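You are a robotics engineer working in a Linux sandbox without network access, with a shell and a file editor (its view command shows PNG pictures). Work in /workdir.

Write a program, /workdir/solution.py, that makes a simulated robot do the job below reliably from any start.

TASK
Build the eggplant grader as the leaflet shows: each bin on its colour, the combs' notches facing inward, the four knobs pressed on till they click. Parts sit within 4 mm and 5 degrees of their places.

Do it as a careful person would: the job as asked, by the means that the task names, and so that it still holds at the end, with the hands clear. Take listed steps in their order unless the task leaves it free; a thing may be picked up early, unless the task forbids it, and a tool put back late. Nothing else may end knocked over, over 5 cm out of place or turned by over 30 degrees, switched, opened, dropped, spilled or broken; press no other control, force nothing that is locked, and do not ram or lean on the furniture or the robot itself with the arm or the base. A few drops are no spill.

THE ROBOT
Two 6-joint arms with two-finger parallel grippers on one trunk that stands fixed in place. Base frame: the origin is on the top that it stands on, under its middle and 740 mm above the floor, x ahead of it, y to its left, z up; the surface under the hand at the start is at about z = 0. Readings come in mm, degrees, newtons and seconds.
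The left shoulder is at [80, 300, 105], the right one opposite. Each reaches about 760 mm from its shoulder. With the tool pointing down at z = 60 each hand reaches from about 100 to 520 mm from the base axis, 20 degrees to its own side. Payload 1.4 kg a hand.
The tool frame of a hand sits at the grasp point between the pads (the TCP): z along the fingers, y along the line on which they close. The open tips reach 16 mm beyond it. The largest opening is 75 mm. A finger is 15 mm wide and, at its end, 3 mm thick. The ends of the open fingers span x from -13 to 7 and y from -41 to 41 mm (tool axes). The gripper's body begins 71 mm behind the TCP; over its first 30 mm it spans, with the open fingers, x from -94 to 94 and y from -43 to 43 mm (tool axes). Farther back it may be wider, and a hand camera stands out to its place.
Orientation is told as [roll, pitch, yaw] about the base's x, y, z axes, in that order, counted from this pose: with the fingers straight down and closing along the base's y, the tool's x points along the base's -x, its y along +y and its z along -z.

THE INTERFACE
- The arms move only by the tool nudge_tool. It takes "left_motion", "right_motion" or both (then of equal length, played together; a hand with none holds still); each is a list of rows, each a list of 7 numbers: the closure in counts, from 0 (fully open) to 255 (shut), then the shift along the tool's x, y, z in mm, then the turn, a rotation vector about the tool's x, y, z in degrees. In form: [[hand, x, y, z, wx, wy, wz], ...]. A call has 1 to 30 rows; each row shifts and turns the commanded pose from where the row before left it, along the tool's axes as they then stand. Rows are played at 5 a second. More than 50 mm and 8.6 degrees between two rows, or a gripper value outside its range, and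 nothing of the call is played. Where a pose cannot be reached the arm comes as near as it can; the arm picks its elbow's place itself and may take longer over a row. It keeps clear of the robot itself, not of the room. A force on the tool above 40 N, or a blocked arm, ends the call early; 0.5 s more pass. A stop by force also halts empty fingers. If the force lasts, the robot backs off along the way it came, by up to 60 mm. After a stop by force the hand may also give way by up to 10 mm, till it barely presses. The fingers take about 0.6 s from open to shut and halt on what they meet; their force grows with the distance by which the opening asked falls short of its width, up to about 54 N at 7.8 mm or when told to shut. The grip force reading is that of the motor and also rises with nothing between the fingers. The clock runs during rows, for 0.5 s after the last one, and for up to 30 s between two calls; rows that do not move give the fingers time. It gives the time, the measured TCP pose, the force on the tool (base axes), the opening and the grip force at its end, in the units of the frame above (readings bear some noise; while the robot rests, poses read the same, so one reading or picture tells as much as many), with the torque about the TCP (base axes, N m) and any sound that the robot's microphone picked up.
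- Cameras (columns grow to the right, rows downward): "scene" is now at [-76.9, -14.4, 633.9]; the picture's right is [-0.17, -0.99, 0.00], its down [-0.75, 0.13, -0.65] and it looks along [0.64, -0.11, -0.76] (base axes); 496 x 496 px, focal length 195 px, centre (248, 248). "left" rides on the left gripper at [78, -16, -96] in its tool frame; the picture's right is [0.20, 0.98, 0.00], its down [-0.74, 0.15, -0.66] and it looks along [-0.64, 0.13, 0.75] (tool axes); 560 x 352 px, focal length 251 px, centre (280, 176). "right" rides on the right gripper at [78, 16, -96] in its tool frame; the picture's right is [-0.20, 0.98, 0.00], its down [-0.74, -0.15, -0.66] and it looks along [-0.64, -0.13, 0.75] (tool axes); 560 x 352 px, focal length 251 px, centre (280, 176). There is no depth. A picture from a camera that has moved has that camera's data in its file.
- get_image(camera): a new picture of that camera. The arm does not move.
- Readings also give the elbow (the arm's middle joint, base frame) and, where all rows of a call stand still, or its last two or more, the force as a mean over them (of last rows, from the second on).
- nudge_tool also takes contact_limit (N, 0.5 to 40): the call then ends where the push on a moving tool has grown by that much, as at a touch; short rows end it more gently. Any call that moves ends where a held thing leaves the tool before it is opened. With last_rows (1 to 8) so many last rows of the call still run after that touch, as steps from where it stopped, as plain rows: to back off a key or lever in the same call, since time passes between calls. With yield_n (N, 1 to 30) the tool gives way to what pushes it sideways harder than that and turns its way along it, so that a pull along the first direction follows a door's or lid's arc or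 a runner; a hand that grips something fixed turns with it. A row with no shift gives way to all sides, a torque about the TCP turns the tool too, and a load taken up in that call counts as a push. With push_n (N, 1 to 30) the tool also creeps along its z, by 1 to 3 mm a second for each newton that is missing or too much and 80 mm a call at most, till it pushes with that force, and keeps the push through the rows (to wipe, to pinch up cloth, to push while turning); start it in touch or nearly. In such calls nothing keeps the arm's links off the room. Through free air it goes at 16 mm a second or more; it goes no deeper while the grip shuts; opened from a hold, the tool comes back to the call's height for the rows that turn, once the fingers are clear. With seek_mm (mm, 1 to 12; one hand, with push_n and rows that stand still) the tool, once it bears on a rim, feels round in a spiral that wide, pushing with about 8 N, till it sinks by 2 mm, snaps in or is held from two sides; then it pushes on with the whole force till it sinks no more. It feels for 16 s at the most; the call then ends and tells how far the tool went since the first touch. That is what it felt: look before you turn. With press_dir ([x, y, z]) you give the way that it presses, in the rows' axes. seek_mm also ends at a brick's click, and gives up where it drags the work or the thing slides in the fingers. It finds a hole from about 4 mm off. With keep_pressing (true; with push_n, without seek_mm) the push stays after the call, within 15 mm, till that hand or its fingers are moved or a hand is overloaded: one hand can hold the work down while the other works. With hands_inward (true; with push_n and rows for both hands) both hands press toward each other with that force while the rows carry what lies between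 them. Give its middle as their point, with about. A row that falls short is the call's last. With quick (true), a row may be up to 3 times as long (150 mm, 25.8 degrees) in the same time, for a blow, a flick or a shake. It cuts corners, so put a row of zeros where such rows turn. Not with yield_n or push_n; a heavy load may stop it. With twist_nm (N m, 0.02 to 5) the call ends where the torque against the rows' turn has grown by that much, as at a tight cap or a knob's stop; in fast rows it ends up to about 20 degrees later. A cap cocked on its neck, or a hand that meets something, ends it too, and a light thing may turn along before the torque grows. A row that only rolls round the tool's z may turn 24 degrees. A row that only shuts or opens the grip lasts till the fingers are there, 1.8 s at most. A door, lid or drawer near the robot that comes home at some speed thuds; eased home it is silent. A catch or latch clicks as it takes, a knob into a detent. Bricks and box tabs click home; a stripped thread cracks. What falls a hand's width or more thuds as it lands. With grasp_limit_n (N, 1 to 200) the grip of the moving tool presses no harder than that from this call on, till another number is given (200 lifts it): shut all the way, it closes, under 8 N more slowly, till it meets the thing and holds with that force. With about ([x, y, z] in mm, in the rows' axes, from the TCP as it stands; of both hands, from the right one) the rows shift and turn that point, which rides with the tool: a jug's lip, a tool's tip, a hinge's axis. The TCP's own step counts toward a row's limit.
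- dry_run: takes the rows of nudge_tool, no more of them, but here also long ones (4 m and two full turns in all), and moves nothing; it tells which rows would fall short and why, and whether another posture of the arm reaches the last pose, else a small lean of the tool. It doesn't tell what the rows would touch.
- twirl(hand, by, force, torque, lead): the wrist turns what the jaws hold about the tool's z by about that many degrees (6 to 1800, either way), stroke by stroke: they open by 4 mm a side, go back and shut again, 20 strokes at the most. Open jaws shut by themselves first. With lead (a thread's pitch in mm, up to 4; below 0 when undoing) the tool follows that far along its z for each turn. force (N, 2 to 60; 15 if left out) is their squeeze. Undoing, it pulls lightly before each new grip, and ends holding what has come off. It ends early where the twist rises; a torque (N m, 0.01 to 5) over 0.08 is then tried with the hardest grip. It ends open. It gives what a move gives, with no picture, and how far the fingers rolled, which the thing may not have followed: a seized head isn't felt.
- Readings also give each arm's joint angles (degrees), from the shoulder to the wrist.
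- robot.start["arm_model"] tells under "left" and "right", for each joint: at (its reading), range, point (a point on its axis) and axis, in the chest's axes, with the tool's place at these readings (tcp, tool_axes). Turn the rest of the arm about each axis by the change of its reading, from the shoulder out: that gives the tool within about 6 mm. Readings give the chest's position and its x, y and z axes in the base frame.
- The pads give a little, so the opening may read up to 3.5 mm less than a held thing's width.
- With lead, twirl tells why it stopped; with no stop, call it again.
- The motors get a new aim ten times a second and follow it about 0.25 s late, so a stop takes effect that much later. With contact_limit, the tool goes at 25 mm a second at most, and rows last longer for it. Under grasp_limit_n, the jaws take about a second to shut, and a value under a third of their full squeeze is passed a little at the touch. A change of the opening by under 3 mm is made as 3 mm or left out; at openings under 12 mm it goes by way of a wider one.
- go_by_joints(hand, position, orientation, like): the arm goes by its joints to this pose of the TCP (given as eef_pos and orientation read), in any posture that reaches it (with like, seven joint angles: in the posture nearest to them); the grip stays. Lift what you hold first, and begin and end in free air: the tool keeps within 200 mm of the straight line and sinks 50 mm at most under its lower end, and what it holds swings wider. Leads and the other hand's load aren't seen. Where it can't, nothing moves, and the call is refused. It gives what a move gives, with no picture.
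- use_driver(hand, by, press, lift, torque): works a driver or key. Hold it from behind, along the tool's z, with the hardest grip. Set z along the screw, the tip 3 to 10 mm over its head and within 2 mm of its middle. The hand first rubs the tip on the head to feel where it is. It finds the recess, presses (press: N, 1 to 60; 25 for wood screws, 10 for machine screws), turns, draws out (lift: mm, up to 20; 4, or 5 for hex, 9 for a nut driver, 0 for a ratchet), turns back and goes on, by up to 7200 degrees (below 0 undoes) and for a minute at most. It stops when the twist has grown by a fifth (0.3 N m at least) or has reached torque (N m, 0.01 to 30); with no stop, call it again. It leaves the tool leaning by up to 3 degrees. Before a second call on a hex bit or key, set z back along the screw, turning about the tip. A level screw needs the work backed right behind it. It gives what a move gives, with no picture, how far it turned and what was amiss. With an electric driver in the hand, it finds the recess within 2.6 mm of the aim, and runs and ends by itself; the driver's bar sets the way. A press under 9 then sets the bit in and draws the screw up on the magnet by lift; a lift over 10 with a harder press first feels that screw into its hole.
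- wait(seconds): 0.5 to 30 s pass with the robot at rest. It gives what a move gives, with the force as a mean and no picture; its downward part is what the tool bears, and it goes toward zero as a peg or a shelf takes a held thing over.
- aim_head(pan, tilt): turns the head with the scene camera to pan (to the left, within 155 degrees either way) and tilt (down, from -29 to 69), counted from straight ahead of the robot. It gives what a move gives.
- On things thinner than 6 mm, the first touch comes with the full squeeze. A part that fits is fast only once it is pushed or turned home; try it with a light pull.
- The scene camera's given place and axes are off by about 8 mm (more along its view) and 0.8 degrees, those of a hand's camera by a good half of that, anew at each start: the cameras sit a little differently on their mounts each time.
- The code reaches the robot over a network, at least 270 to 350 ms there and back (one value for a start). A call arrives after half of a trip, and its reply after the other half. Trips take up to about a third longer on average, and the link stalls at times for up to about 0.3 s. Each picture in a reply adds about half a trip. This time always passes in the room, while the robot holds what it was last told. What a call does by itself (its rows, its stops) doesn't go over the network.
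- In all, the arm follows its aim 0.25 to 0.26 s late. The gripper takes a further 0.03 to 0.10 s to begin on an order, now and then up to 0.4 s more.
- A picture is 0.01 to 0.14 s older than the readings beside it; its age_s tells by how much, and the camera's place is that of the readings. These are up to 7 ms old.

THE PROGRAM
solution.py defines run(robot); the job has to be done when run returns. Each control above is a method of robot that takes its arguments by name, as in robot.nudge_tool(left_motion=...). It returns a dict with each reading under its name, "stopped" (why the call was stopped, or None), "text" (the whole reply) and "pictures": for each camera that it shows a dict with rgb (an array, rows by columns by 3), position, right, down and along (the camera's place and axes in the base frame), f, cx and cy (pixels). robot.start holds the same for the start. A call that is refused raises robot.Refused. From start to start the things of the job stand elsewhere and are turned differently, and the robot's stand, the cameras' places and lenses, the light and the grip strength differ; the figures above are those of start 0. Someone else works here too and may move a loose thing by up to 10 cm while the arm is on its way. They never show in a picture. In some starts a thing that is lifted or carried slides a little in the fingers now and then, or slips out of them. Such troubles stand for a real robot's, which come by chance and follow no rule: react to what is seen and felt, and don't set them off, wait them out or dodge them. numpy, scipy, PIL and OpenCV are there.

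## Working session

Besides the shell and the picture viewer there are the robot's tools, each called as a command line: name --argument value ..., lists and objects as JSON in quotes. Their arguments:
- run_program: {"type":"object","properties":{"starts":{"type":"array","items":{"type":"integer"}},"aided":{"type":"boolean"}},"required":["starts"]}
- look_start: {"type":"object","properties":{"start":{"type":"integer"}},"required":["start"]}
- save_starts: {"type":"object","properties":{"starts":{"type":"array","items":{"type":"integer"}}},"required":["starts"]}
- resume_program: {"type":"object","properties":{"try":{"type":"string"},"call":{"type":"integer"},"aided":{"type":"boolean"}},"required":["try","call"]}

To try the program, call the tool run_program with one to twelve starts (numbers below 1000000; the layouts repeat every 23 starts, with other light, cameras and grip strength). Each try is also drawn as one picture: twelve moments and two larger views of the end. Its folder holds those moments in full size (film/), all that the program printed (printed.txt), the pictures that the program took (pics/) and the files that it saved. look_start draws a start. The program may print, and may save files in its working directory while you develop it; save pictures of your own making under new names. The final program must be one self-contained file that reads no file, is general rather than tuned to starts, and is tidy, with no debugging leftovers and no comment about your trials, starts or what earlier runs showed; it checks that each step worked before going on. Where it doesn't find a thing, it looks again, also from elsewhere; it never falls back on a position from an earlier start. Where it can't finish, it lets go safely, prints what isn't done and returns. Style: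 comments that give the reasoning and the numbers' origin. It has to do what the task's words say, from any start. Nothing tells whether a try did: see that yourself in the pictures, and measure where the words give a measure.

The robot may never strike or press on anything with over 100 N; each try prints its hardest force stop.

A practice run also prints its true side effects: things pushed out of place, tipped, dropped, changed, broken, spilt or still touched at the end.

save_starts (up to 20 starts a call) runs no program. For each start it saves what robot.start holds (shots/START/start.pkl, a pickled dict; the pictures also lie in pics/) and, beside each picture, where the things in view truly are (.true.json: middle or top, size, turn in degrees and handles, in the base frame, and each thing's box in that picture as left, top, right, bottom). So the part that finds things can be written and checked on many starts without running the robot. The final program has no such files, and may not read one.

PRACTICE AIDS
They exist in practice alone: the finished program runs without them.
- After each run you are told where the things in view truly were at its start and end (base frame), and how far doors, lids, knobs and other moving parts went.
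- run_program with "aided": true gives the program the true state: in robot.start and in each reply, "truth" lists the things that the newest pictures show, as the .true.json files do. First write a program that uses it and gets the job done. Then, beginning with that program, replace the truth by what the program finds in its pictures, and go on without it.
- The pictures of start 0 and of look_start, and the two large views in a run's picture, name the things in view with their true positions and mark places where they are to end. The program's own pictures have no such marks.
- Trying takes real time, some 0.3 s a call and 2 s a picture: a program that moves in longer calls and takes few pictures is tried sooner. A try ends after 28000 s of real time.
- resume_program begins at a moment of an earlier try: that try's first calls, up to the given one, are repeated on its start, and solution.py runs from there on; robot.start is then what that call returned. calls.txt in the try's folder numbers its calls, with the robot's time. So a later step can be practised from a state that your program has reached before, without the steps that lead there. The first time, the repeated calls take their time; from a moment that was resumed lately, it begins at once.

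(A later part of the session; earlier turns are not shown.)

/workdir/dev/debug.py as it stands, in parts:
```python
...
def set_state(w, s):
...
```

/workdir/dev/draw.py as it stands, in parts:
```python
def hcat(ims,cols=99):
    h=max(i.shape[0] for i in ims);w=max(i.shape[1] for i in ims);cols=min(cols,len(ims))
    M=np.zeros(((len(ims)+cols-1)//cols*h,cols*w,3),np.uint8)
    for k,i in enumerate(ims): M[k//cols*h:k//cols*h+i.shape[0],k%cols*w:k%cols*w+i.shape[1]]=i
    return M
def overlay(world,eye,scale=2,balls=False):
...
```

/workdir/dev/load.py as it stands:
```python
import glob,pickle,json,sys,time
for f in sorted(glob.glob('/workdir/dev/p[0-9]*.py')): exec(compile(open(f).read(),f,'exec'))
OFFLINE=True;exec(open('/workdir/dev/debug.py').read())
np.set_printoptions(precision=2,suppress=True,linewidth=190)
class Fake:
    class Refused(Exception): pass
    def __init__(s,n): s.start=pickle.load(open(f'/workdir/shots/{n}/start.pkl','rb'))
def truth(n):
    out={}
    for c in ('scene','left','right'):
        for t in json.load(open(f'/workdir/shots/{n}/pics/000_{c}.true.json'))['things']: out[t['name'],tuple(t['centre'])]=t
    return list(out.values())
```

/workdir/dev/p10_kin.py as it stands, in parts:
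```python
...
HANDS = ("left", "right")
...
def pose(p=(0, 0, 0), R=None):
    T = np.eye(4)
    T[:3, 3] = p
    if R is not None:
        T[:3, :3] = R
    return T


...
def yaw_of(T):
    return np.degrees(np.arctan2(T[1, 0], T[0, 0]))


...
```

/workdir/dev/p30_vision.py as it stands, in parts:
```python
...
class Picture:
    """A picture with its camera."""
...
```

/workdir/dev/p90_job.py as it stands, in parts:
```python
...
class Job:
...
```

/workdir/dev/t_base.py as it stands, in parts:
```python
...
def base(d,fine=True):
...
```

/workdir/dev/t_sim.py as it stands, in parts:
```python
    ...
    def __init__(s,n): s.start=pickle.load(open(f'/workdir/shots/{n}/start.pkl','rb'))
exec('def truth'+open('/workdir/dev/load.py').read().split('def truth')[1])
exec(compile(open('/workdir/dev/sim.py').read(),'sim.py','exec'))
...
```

run_program --starts '[0]'

```text
start 0: the program ran to its end; ended at 292 s after 141 calls; force stops 0; side effects: gr bin yellow is still touched; picture: runs/011_start0/film.png
truly, at the start (base frame, mm): grader base middle [340.0, -113.0, 16.0], turned -90.0 degrees; size bin middle [221.0, -436.0, 20.0], turned 83.0 degrees; size bin middle [313.0, -337.0, 20.0], turned -99.0 degrees; size bin middle [372.0, -554.0, 20.0], turned -86.0 degrees; size bin middle [535.0, -525.0, 20.0], turned 28.0 degrees; tall comb middle [294.0, 179.0, 72.0], turned -82.0 degrees; keeper bar middle [291.0, 252.0, 7.0], turned -93.0 degrees; short comb middle [302.0, 125.0, 60.0], turned -82.0 degrees; keeper bar middle [228.0, 321.0, 7.0], turned 79.0 degrees; grading rod middle [522.0, 238.0, 18.0], turned 176.0 degrees; grading rod middle [553.0, 236.0, 18.0], turned 176.0 degrees; grading rod middle [584.0, 234.0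, 18.0], turned 176.0 degrees; grading rod middle [615.0, 232.0, 18.0], turned 176.0 degrees; push knob middle [490.0, -319.0, 9.0], turned 126.0 degrees; push knob middle [240.0, -563.0, 9.0], turned 131.0 degrees; push knob middle [489.0, -131.0, 9.0], turned 65.0 degrees
truly, at the end (base frame, mm): grader base middle [340.0, -113.0, 16.0], turned -90.0 degrees; size bin middle [340.0, -22.0, 34.0], turned 90.0 degrees; size bin middle [313.0, -337.0, 20.0], turned -99.0 degrees; size bin middle [372.0, -554.0, 20.0], turned -86.0 degrees; size bin middle [535.0, -525.0, 20.0], turned 28.0 degrees; tall comb middle [294.0, 179.0, 72.0], turned -82.0 degrees; keeper bar middle [291.0, 252.0, 7.0], turned -93.0 degrees; short comb middle [302.0, 125.0, 60.0], turned -82.0 degrees; keeper bar middle [228.0, 321.0, 7.0], turned 79.0 degrees; grading rod middle [522.0, 238.0, 18.0], turned 176.0 degrees; grading rod middle [553.0, 236.0, 18.0], turned 176.0 degrees; grading rod middle [584.0, 234.0, 18.0], turned 176.0 degrees; grading rod middle [615.0, 232.0, 18.0], turned 176.0 degrees; push knob middle [490.0, -319.0, 9.0], turned 126.0 degrees; push knob middle [240.0, -563.0, 9.0], turned 131.0 degrees; push knob middle [489.0, -131.0, 9.0], turned 65.0 degrees
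^^^^^^^^^^^^^^^^^^^^^^^^^^^^^^^^^^^^^^^^^^^^^^^^^^^^^^^^^^^^^^^^^^^^^^^^^^^^^^^^^^^^
  File "solution.py", line 2317, in g
    r = f(self, *a, **k)
  File "solution.py", line 2317, in g
    r = f(self, *a, **k)
  File "solution.py", line 2083, in install
    self.put(part, move.arm, move.seat)
    ~~~~~~~~^^^^^^^^^^^^^^^^^^^^^^^^^^^
  File "solution.py", line 2157, in put
    raise Mishap(f"the {part.name} does not go into its place")
<run_path>.Mishap: the yellow bin does not go into its place

calls 141 pics 64 244s
```

```bash
cd /workdir && grep -v "route" runs/011_start0/log.txt | cut -c1-150 | head -88
```

```text
[7 p1 11s]   look scene  
[7 p1 11s]   found leaflet scene 0.93 [ 551.5 -180.2    0. ] 0
[7 p1 12s]   found base scene 0.79 [ 345.3 -121.    -0. ] -90
[7 p1 12s]   found orange bin scene 0.87 [ 315.6 -346.4   -0. ] 81
[7 p1 12s]   found red bin scene 0.93 [ 371.7 -566.3   -0. ] 93
[7 p1 12s]   found blue bin scene 0.84 [ 539.7 -539.2   -0. ] 30
[7 p1 13s]   found comb holder scene 0.87 [304.2 145.    0. ] -82
[7 p1 14s]   found rod rest scene 0.91 [581.4 224.9  -0. ] 176
[7 p1 15s]   found keeper bar scene 0.92 [300.6 245.6  -0. ] 87
[7 p1 15s]   found keeper bar scene 0.89 [240.9 315.8  -0. ] 79
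[7 p1 15s]   found knob scene 0.87 [ 494.6 -330.    -0. ] -0
[7 p1 15s]   found knob scene 0.85 [ 495.7 -140.9   -0. ] 0
[7 p1 15s]   found knob scene 0.85 [ 503.4 -253.7   -0. ] -0
[10 p2 24s]   look scene leaflet base orangeb redbin combhol greenco whiteco rod rod rod rod keeperb keeperb knob knob 
[10 p2 24s]   found yellow bin scene 0.91 [ 222.1 -444.9   -0. ] 82
[10 p2 24s]   found knob scene 0.87 [ 238.1 -572.8   -0. ] -0
[13 p3 28s]   fingers left True [ 0.7 -0.5 -1.   0.1  0.6 -0.7]
[15 p4 29s]   fingers left True [ 2.  -0.3 -1.4  0.1  0.1 -0.5]
[17 p5 31s]   fingers left True [ 1.9 -0.3 -1.4  0.1  0.1 -0.5]
[19 p6 35s]   align left 0.85 [ 3.4  1.6 -3.   5.   2.3  1.5] [ 341.6 -117.4   -0. ]
[22 p7 41s]   align left 0.78 [ 2.2 -1.2  0.1  3.9  1.3 -0.5] [ 328.8 -110.8    0. ]
[25 p8 48s]   align left 0.76 [ 1.7 -0.2 -0.6  4.4  1.2 -1.6] [ 326.7 -111.8    0. ]
[28 p9 54s]   fingers right True [ 1.5 -5.1  3.4 -0.1 -0.5 -0.2]
[30 p10 55s]   fingers right True [ 1.6 -4.9  3.3 -0.1 -0.5 -0.2]
[32 p11 57s]   fingers right True [ 1.5 -5.   3.3 -0.1 -0.5 -0.2]
[35 p12 63s]   align right 0.89 [ 3.5 -1.1 -0.4  1.3  2.5  4.9] [ 328.9 -110.9    0. ]
[39 p13 72s]   align right 0.81 [ 1.9 -0.4 -1.  -0.5  1.3  2.2] [ 334.8 -106.4    0. ]
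[43 p14 83s]   align right 0.89 [ 2.  -0.2 -0.7 -0.5  1.4  2.4] [ 335.1 -105.4    0. ]
[47 p15 91s]   look scene leaflet base yellowb orangeb redbin combhol greenco whiteco rod rod rod rod keeperb keeperb knob knob knob knob 
[49 p16 94s]   look right leaflet yellowb orangeb redbin bluebin knob knob 
[49 p16 94s]   found yellow bin right 0.73 [ 225.9 -433.8    0. ] 85
[49 p16 94s]   confirmed yellow bin [ 225.8 -433.7    0. ] 85
[49 p16 94s]   confirmed red bin [ 381.  -547.6   -0. ] 97
[49 p16 94s]   confirmed knob [ 490.  -306.3   -0. ] -0
[49 p16 94s]   confirmed knob [ 248.  -561.1    0. ] -0
[51 p17 99s]   look right leaflet base yellowb orangeb redbin bluebin rod rod rod knob knob 
[51 p17 99s]   found orange bin right 0.59 [ 314.5 -328.9   -0. ] 83
[51 p17 99s]   confirmed orange bin [ 314.3 -328.7   -0. ] 83
[51 p17 99s]   confirmed blue bin [ 544.1 -511.9    0. ] 30
[55 p18 107s]   look left leaflet base combhol greenco whiteco rod rod rod rod keeperb keeperb 
[55 p18 108s]   found comb holder left 0.78 [279.9 160.3   0. ] -80
[55 p18 108s]   confirmed comb holder [279.9 160.3   0. ] -80
[55 p18 108s]   confirmed keeper bar [270.4 260.5   0. ] 89
[55 p18 108s]   confirmed keeper bar [205.7 327.8  -0. ] 81
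[57 p19 113s]   look left leaflet rod rod rod rod 
[57 p19 113s]   confirmed rod rest [551.1 254.3   0. ] 179
[61 p20 120s]   look right leaflet base knob knob 
[61 p20 120s]   confirmed knob [ 482.7 -116.6   -0. ] -0
[61 p20 120s]   confirmed knob [ 494.6 -227.1    0. ] 0
[61 p20 120s] INSTALL yellow bin [ 225.8 -431.1    0.1] -> [329.  -13.1  11.9]
[61 p20 120s]  move right cost 0.0 direct lean 8 grasp [-26.2   0.   30. ] lean 8
[64 p21 125s]   look right leaflet base yellowb orangeb redbin knob knob 
[65 p21 126s]     go right True err [-0.2 -0.4 -1.   0.1  0.3 -0.1] F [-0.2  0.  -0.7] w 24.4
[66 p22 127s]   look right leaflet base yellowb orangeb redbin knob knob 
[67 p22 129s]     go right True err [ 1.   0.4  0.2  0.1 -0.1  0.2] F [-0.3  0.2  1.6] w 24.4
[68 p22 130s]     go right True err [ 0.2  0.5 -0.5  0.1  0.2  0.1] F [0.3 0.7 0.8] w 24.4
[69 p22 131s]   held width 2.2 [ 0.4 -0.1 -1.   0.1 -0.1  0.1]
[70 p22 133s]     go right True err [-0.1 -0.5  0.  -0.2 -0.1 -0. ] F [ 1.1  0.  -1.3] w 2.2
[71 p23 134s]   look right leaflet base yellowb orangeb redbin knob knob 
[73 p24 142s]   look right leaflet base yellowb combhol whiteco rod rod rod rod knob knob knob 
[75 p24 151s]     go right True err [-0.  -0.6 -1.  -0.   0.3 -0.1] F [0.3 0.7 0. ] w 2.0
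[76 p25 152s]   look right leaflet base yellowb combhol whiteco rod rod rod rod knob knob 
[77 p26 153s]   look left leaflet base yellowb combhol greenco whiteco keeperb keeperb 
[77 p26 153s]    miss h=15.0 [-1.8  0.7 -2.  -1.8  0.8 -0.8]
[78 p26 155s]     go right True err [-0.4 -0.7 -0.1 -0.  -0.1  0. ] F [-0.9 -1.3 -0.3] w 2.0
[79 p27 156s]   look left leaflet base yellowb combhol greenco whiteco keeperb keeperb 
[79 p27 156s]    miss h=11.0 [-0.4 -0.2 -0.4 -0.4 -0.2  0. ]
[80 p27 158s]     go right True err [-0.5  0.9  0.1  0.3 -0.1  0. ] F [-1.2 -1.5  0.1] w 2.0
[81 p28 159s]   look right leaflet base yellowb combhol whiteco rod rod rod rod knob knob 
[82 p29 160s]   look left leaflet base yellowb combhol greenco whiteco keeperb keeperb 
[82 p29 160s]    miss h=8.5 [0.1 0.3 0.2 0.1 0.1 0.4]
[83 p29 162s]     go right True err [ 0.2  0.3  2.3  0.3 -0.1 -0. ] F [ 0.3 -0.2  0.8] w 2.0
[84 p30 163s]   look left leaflet base yellowb combhol greenco whiteco keeperb keeperb 
[84 p30 163s]    miss h=-1.0 [0.6 0.3 1.9 0.6 0.1 4. ]
[84 p30 163s]   sink False
[85 p30 166s]     go right True err [-0.2  0.1 -0.   0.2 -0.  -0.2] F [-0.5  0.3 -0.7] w 2.0
[86 p31 167s]   look right leaflet base yellowb combhol whiteco rod rod rod rod knob knob 
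[87 p32 168s]   look left leaflet base yellowb combhol greenco whiteco keeperb keeperb 
[87 p32 168s]    miss h=15.0 [-0.8  0.8  0.4 -0.8  0.8 -0.8]
[88 p32 170s]     go right True err [-0.3 -0.2  0.  -0.1  0.2 -0. ] F [ 0.8 -0.4  0. ] w 2.0
[89 p33 170s]   look left leaflet base yellowb combhol greenco whiteco keeperb keeperb 
[89 p33 170s]    miss h=11.0 [ 0.  -1.   0.2  0.1 -1.2 -0.2]
[90 p33 172s]     go right True err [-0.3 -0.5 -0.1  0.   0.1  0. ] F [ 0.2  0.2 -0.3] w 2.0
[91 p34 173s]   look right leaflet base yellowb combhol whiteco rod rod rod rod knob knob 
[92 p35 175s]   look left leaflet base yellowb combhol greenco whiteco keeperb keeperb 
[92 p35 175s]    miss h=8.5 [-0.2 -0.4  0.4 -0.2 -0.6 -0.1]
[93 p35 177s]     go right True err [ 0.3  0.6  2.2  0.2 -0.2 -0.1] F [0.3 0.3 2.7] w 2.0
[94 p36 178s]   look left leaflet base yellowb combhol greenco whiteco keeperb keeperb 
```

View /workdir/runs/011_start0/film.png

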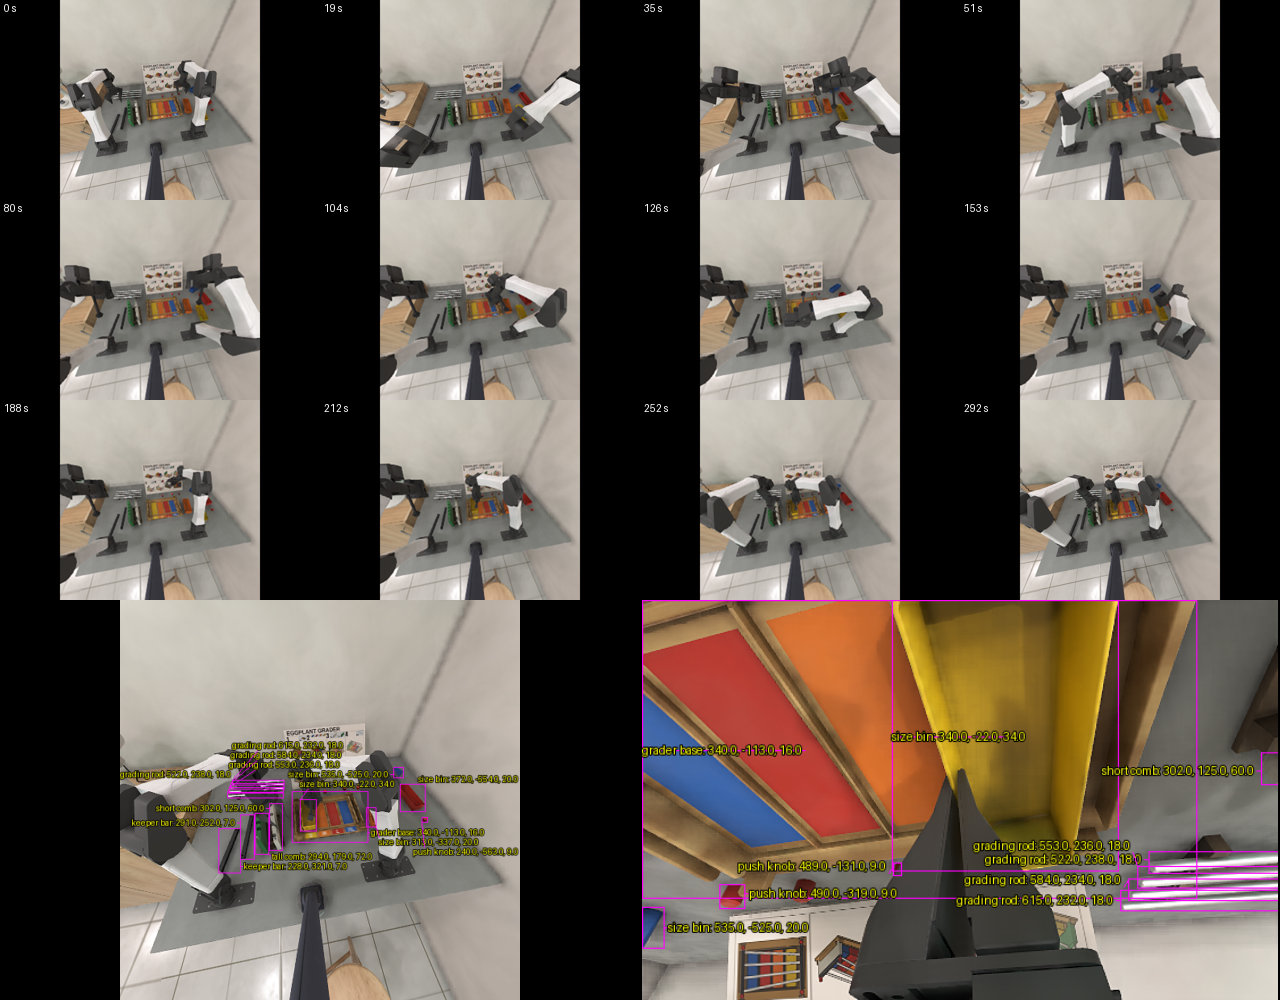

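```bash
cd /workdir && cat >> dev/load.py <<'E'
def run_dir(r): return glob.glob('/workdir/runs/%03d_start%s'%(int(str(r).split('_')[0]),str(r).split('_')[1] if '_' in str(r) else '*'))[0] if not str(r).startswith('/') else r
_J={}
def snap(r,n,after=True):
    """job, eye as they were at picture n of run r"""
    d=run_dir(r);s=pickle.load(open(d+'/snap/%03d.pkl'%n,'rb'))
    if 'j' not in _J: _J['j']=Job(Fake(0))
    j=_J['j'];w=j.world
    f=d+'/snap/%03d_after.pkl'%n
    st=pickle.load(open(f,'rb')) if after and os.path.exists(f) else s['state']
    eye=w.head if s['eye']=='scene' else w.arms[HANDS.index(s['eye'])];eye.picture=Picture(s['pic']);set_state(w,st)
    return j,eye
E
cat > dev/see.py <<'E'
# see.py run scale n[b][r][@x0,y0,x1,y1] ...   b: belief before the picture, r: raw
exec(open('/workdir/dev/load.py').read())
out=[];sc=float(sys.argv[2])
for a in sys.argv[3:]:
    a,_,crop=a.partition('@');j,eye=snap(sys.argv[1],int(a.strip('br')),'b' not in a)
    im=cv2.resize(eye.picture.rgb[...,::-1].astype(np.uint8),None,fx=sc,fy=sc,interpolation=cv2.INTER_CUBIC) if 'r' in a else overlay(j.world,eye,sc)
    if crop: c=(np.array(crop.split(','),float)*sc).astype(int);im=im[c[1]:c[3],c[0]:c[2]].copy()
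    cv2.putText(im,a+eye.name,(3,14),0,.5,(0,255,255));out.append(im)
cv2.imwrite('/workdir/v/a.png',hcat(out,max(1,1900//out[0].shape[1])))
E
python3 dev/see.py 11 1.6 6 8 16 17 29 30; grep "h=-1" runs/011_start0/log.txt; cat > /tmp/t.py <<'E'
exec(open('/workdir/dev/load.py').read())
for n in (6,7,8,12,13,14,15,16,17,18,19,20,30,60):
    j,e=snap(11,n);w=j.world;sd=np.sqrt(np.diag(w.belief.P))
    print(n,j.base.pose()[:2,3],'%.1f'%yaw_of(j.base.pose()),sd[j.base.block][[0,1,5]],*[w.belief.x[a.offset] for a in w.arms],sd[w.arms[0].offset])
E
python3 /tmp/t.py
```

```text
[84 p30 163s]    miss h=-1.0 [0.6 0.3 1.9 0.6 0.1 4. ]
[94 p36 178s]    miss h=-1.0 [ 1.4  0.9  4.3  1.4 -0.2 -0.6]
[104 p42 192s]    miss h=-1.0 [-1.4 -0.1  4.5 -1.4 -0.3  3.6]
[124 p54 220s]    miss h=-1.0 [-2.1  0.9  4.5 -2.1  0.6  2.8]
[141 p64 244s]    miss h=-1.0 [0.1 1.1 4.4 0.1 0.6 2. ]
6 [ 341.62 -117.44] -90.4 [3.24 2.89 0.44] [ 3.38  1.56 -2.96  4.99  2.31  1.52] [0. 0. 0. 0. 0. 0.] [0.51 0.89 1.34 0.65 0.46 0.66]
7 [ 328.83 -110.81] -89.1 [2.4  2.27 0.34] [ 2.23 -1.22  0.07  3.92  1.26 -0.51] [0. 0. 0. 0. 0. 0.] [0.4  0.67 1.07 0.43 0.22 0.45]
8 [ 326.67 -111.77] -88.7 [2.3  1.91 0.31] [ 1.7  -0.19 -0.57  4.43  1.22 -1.55] [0. 0. 0. 0. 0. 0.] [0.34 0.42 1.03 0.39 0.16 0.28]
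12 [ 328.88 -110.88] -88.4 [2.16 1.85 0.29] [ 1.98 -0.07 -0.71  4.51  1.23 -1.55] [ 3.54 -1.07 -0.43  1.28  2.52  4.95] [0.32 0.41 1.03 0.39 0.16 0.28]
13 [ 334.84 -106.4 ] -87.6 [1.23 1.36 0.18] [ 2.86 -0.18 -0.63  4.47  1.26 -1.48] [ 1.88 -0.35 -1.03 -0.45  1.29  2.21] [0.22 0.36 1.01 0.37 0.16 0.28]
14 [ 335.07 -105.43] -87.5 [0.94 1.21 0.15] [ 2.95 -0.34 -0.48  4.4   1.29 -1.43] [ 2.05 -0.2  -0.67 -0.55  1.39  2.39] [0.19 0.35 1.   0.36 0.16 0.28]
15 [ 334.78 -105.84] -87.6 [0.93 1.19 0.14] [ 2.91 -0.32 -0.55  4.44  1.31 -1.39] [ 2.01 -0.26 -0.62 -0.58  1.39  2.44] [0.19 0.35 1.   0.36 0.16 0.28]
16 [ 334.41 -104.76] -87.7 [0.78 0.92 0.13] [ 2.95 -0.58 -0.3   4.31  1.32 -1.32] [ 2.09 -0.31 -0.6  -0.65  1.18  2.52] [0.17 0.32 0.99 0.35 0.16 0.27]
17 [ 333.88 -104.26] -87.7 [0.69 0.79 0.12] [ 2.93 -0.71 -0.19  4.29  1.34 -1.26] [ 2.16 -0.39 -0.18 -0.96  1.13  2.77] [0.16 0.3  0.98 0.34 0.16 0.27]
18 [ 333.17 -104.69] -87.7 [0.65 0.71 0.11] [ 2.86 -1.37 -0.09  4.07  1.3  -1.43] [ 2.19 -0.39 -0.16 -0.97  1.14  2.72] [0.15 0.2  0.97 0.29 0.15 0.25]
19 [ 332.73 -103.99] -87.5 [0.63 0.66 0.1 ] [ 2.79 -1.47  0.03  4.16  1.26 -1.69] [ 2.33 -0.43 -0.18 -0.96  1.14  2.75] [0.14 0.19 0.97 0.28 0.13 0.23]
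20 [ 332.9  -104.02] -87.5 [0.61 0.64 0.1 ] [ 2.81 -1.44 -0.06  4.19  1.26 -1.72] [ 2.33 -0.19 -0.21 -0.81  1.24  2.72] [0.14 0.19 0.97 0.28 0.13 0.23]
30 [ 333.51 -102.81] -87.3 [0.45 0.51 0.08] [ 2.94 -1.13 -0.43  4.3   1.17 -1.79] [ 2.35 -0.12 -0.37 -0.69  1.08  2.5 ] [0.12 0.17 0.93 0.24 0.12 0.22]
60 [ 333.02 -103.01] -87.4 [0.44 0.49 0.07] [ 2.91 -1.15 -0.45  4.44  1.2  -1.78] [ 2.3  -0.17 -0.49 -0.64  1.04  2.52] [0.11 0.17 0.93 0.24 0.12 0.22]
```

View /workdir/v/a.png

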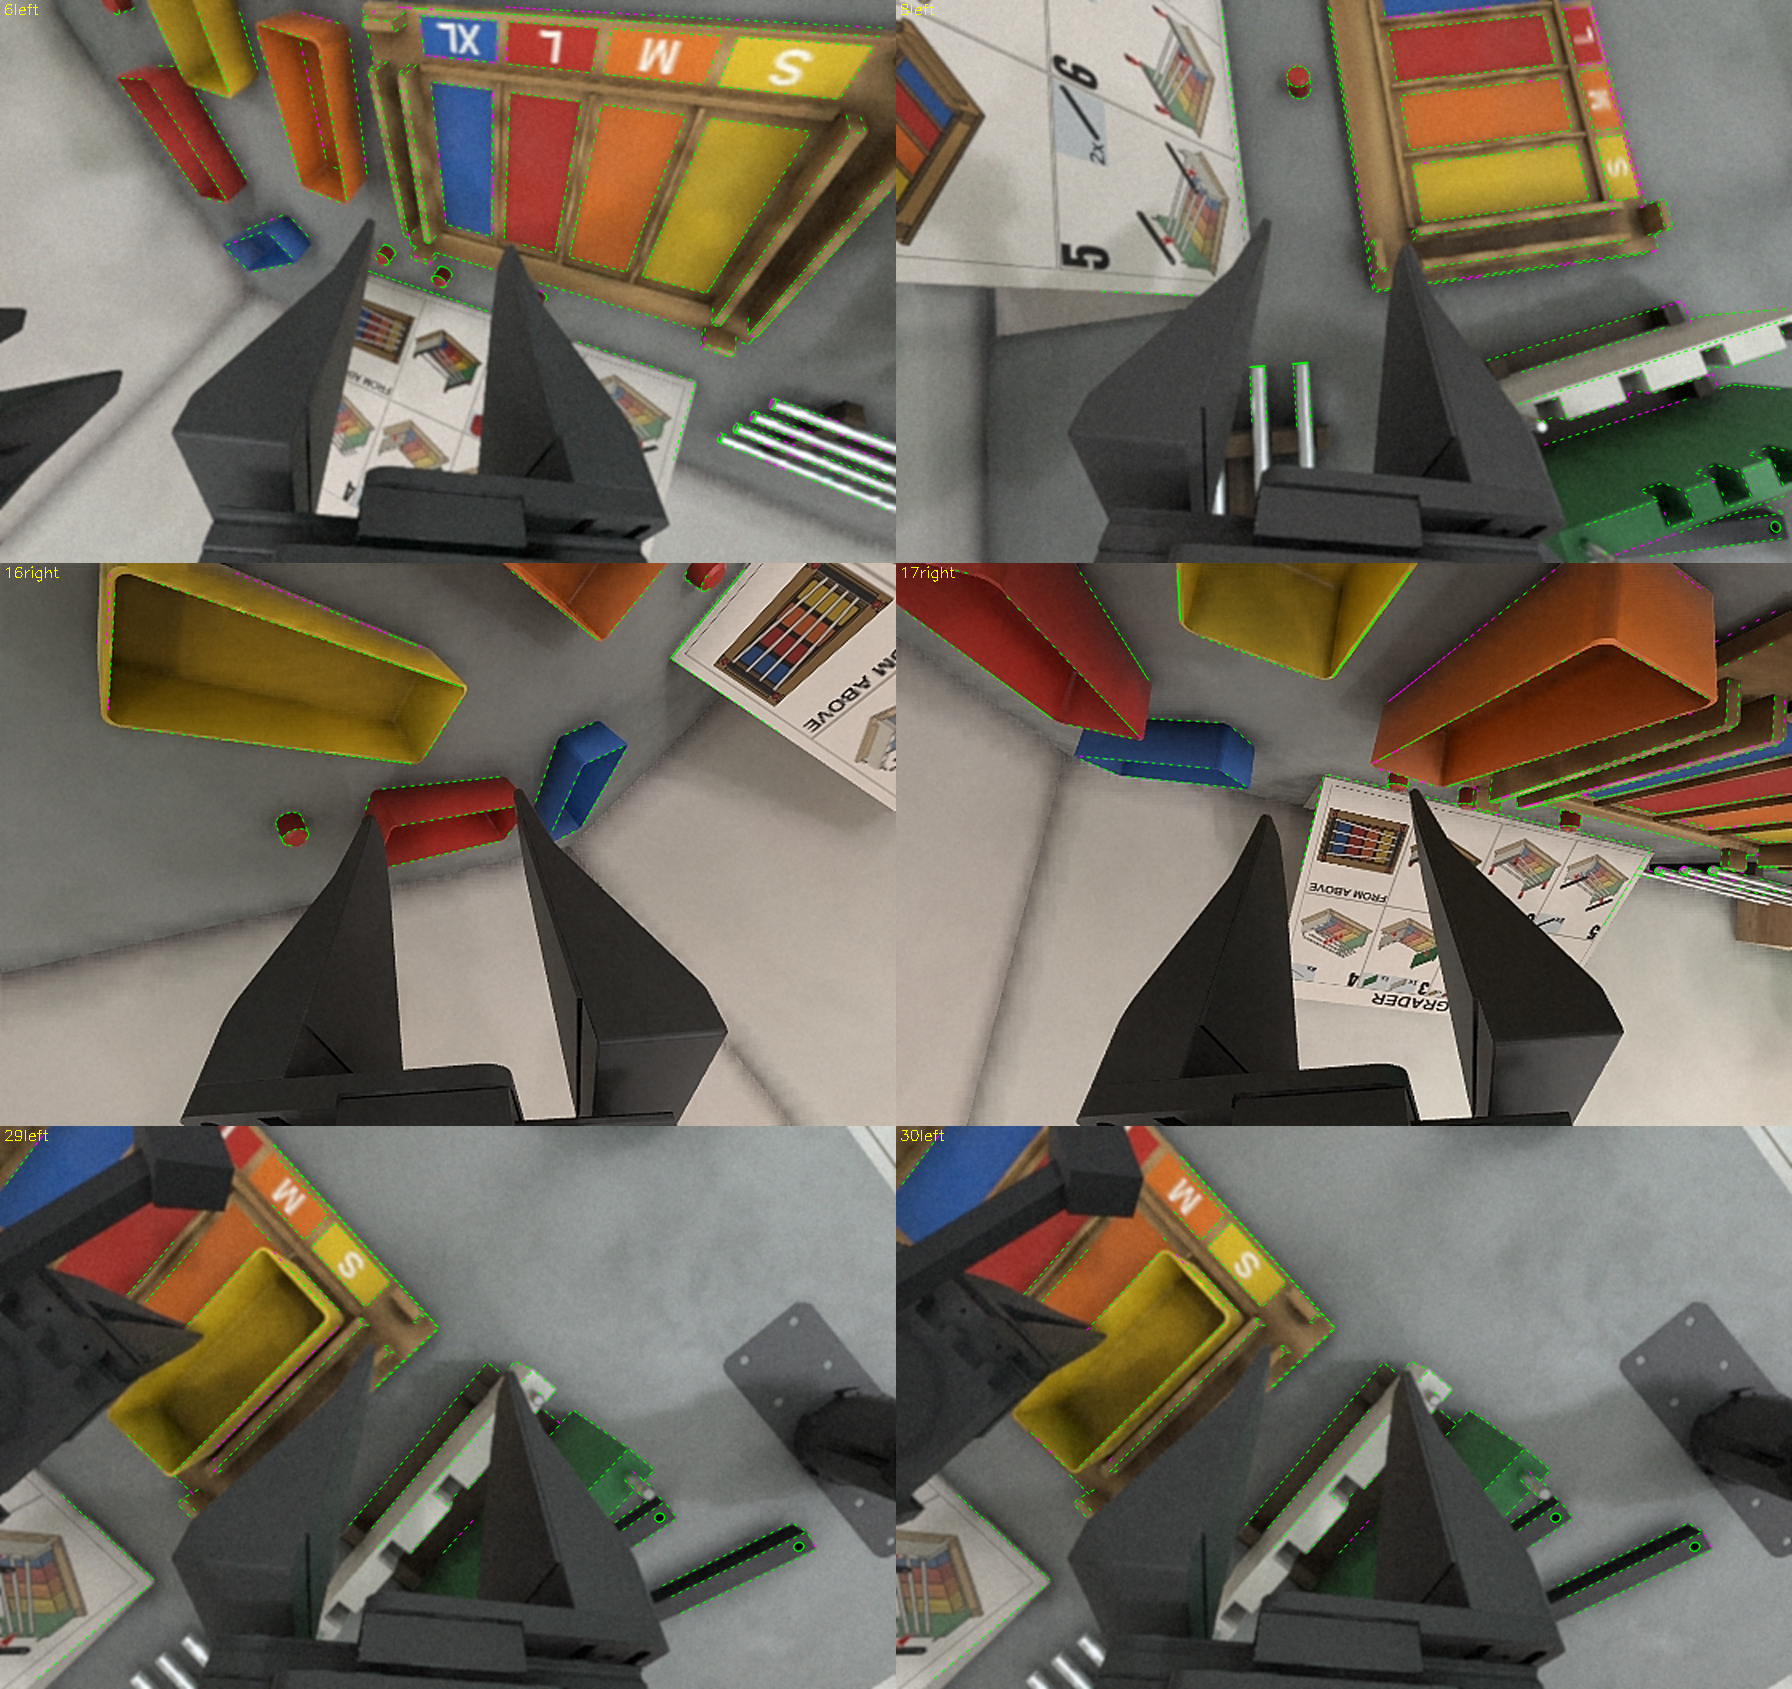

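```bash
cd /workdir; ls dev; wc -l dev/*.py; cat build.sh
```

```text
A3.pkl
debug.py
draw.py
load.py
p10_kin.py
p20_shapes.py
p25_parts.py
p30_vision.py
p40_belief.py
p50_arm.py
p60_world.py
p65_grips.py
p70_plan.py
p80_survey.py
p85_fitter.py
p90_job.py
see.py
sim.py
t_base.py
t_base2.py
t_col.py
t_err.py
t_err2.py
t_find.py
t_fine.py
t_finger.py
t_grip.py
t_kin0.py
t_kin1.py
t_leaf.py
t_leaf2.py
t_parts.py
t_parts2.py
t_parts3.py
t_parts4.py
t_parts5.py
t_rect.py
t_room.py
t_show.py
t_sim.py
x_all.py
x_arm.py
x_base.py
x_fine.py
x_survey.py
    79 dev/debug.py
    20 dev/draw.py
    23 dev/load.py
   196 dev/p10_kin.py
   165 dev/p20_shapes.py
   240 dev/p25_parts.py
   330 dev/p30_vision.py
   153 dev/p40_belief.py
   213 dev/p50_arm.py
   259 dev/p60_world.py
   135 dev/p65_grips.py
   233 dev/p70_plan.py
   139 dev/p80_survey.py
   137 dev/p85_fitter.py
    79 dev/p90_job.py
     9 dev/see.py
    75 dev/sim.py
    57 dev/t_base.py
    18 dev/t_base2.py
    22 dev/t_col.py
     8 dev/t_err.py
    19 dev/t_err2.py
    26 dev/t_find.py
    19 dev/t_fine.py
    46 dev/t_finger.py
    17 dev/t_grip.py
    21 dev/t_kin0.py
    19 dev/t_kin1.py
    11 dev/t_leaf.py
    15 dev/t_leaf2.py
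    70 dev/t_parts.py
    36 dev/t_parts2.py
    40 dev/t_parts3.py
    10 dev/t_parts4.py
    25 dev/t_parts5.py
    21 dev/t_rect.py
     8 dev/t_room.py
     8 dev/t_show.py
    15 dev/t_sim.py
    10 dev/x_all.py
    55 dev/x_arm.py
    27 dev/x_base.py
    47 dev/x_fine.py
     9 dev/x_survey.py
  3164 total
#!/bin/bash
# build.sh            -> final solution.py;  build.sh x_name -> with debug layer and that experiment's run()
cd /workdir
if [ -z "$1" ]; then cat dev/p[0-9]*.py > solution.py; else cat dev/p[0-9]*.py dev/debug.py dev/$1.py > solution.py; fi
python3 -m py_compile solution.py && wc -l solution.py
```

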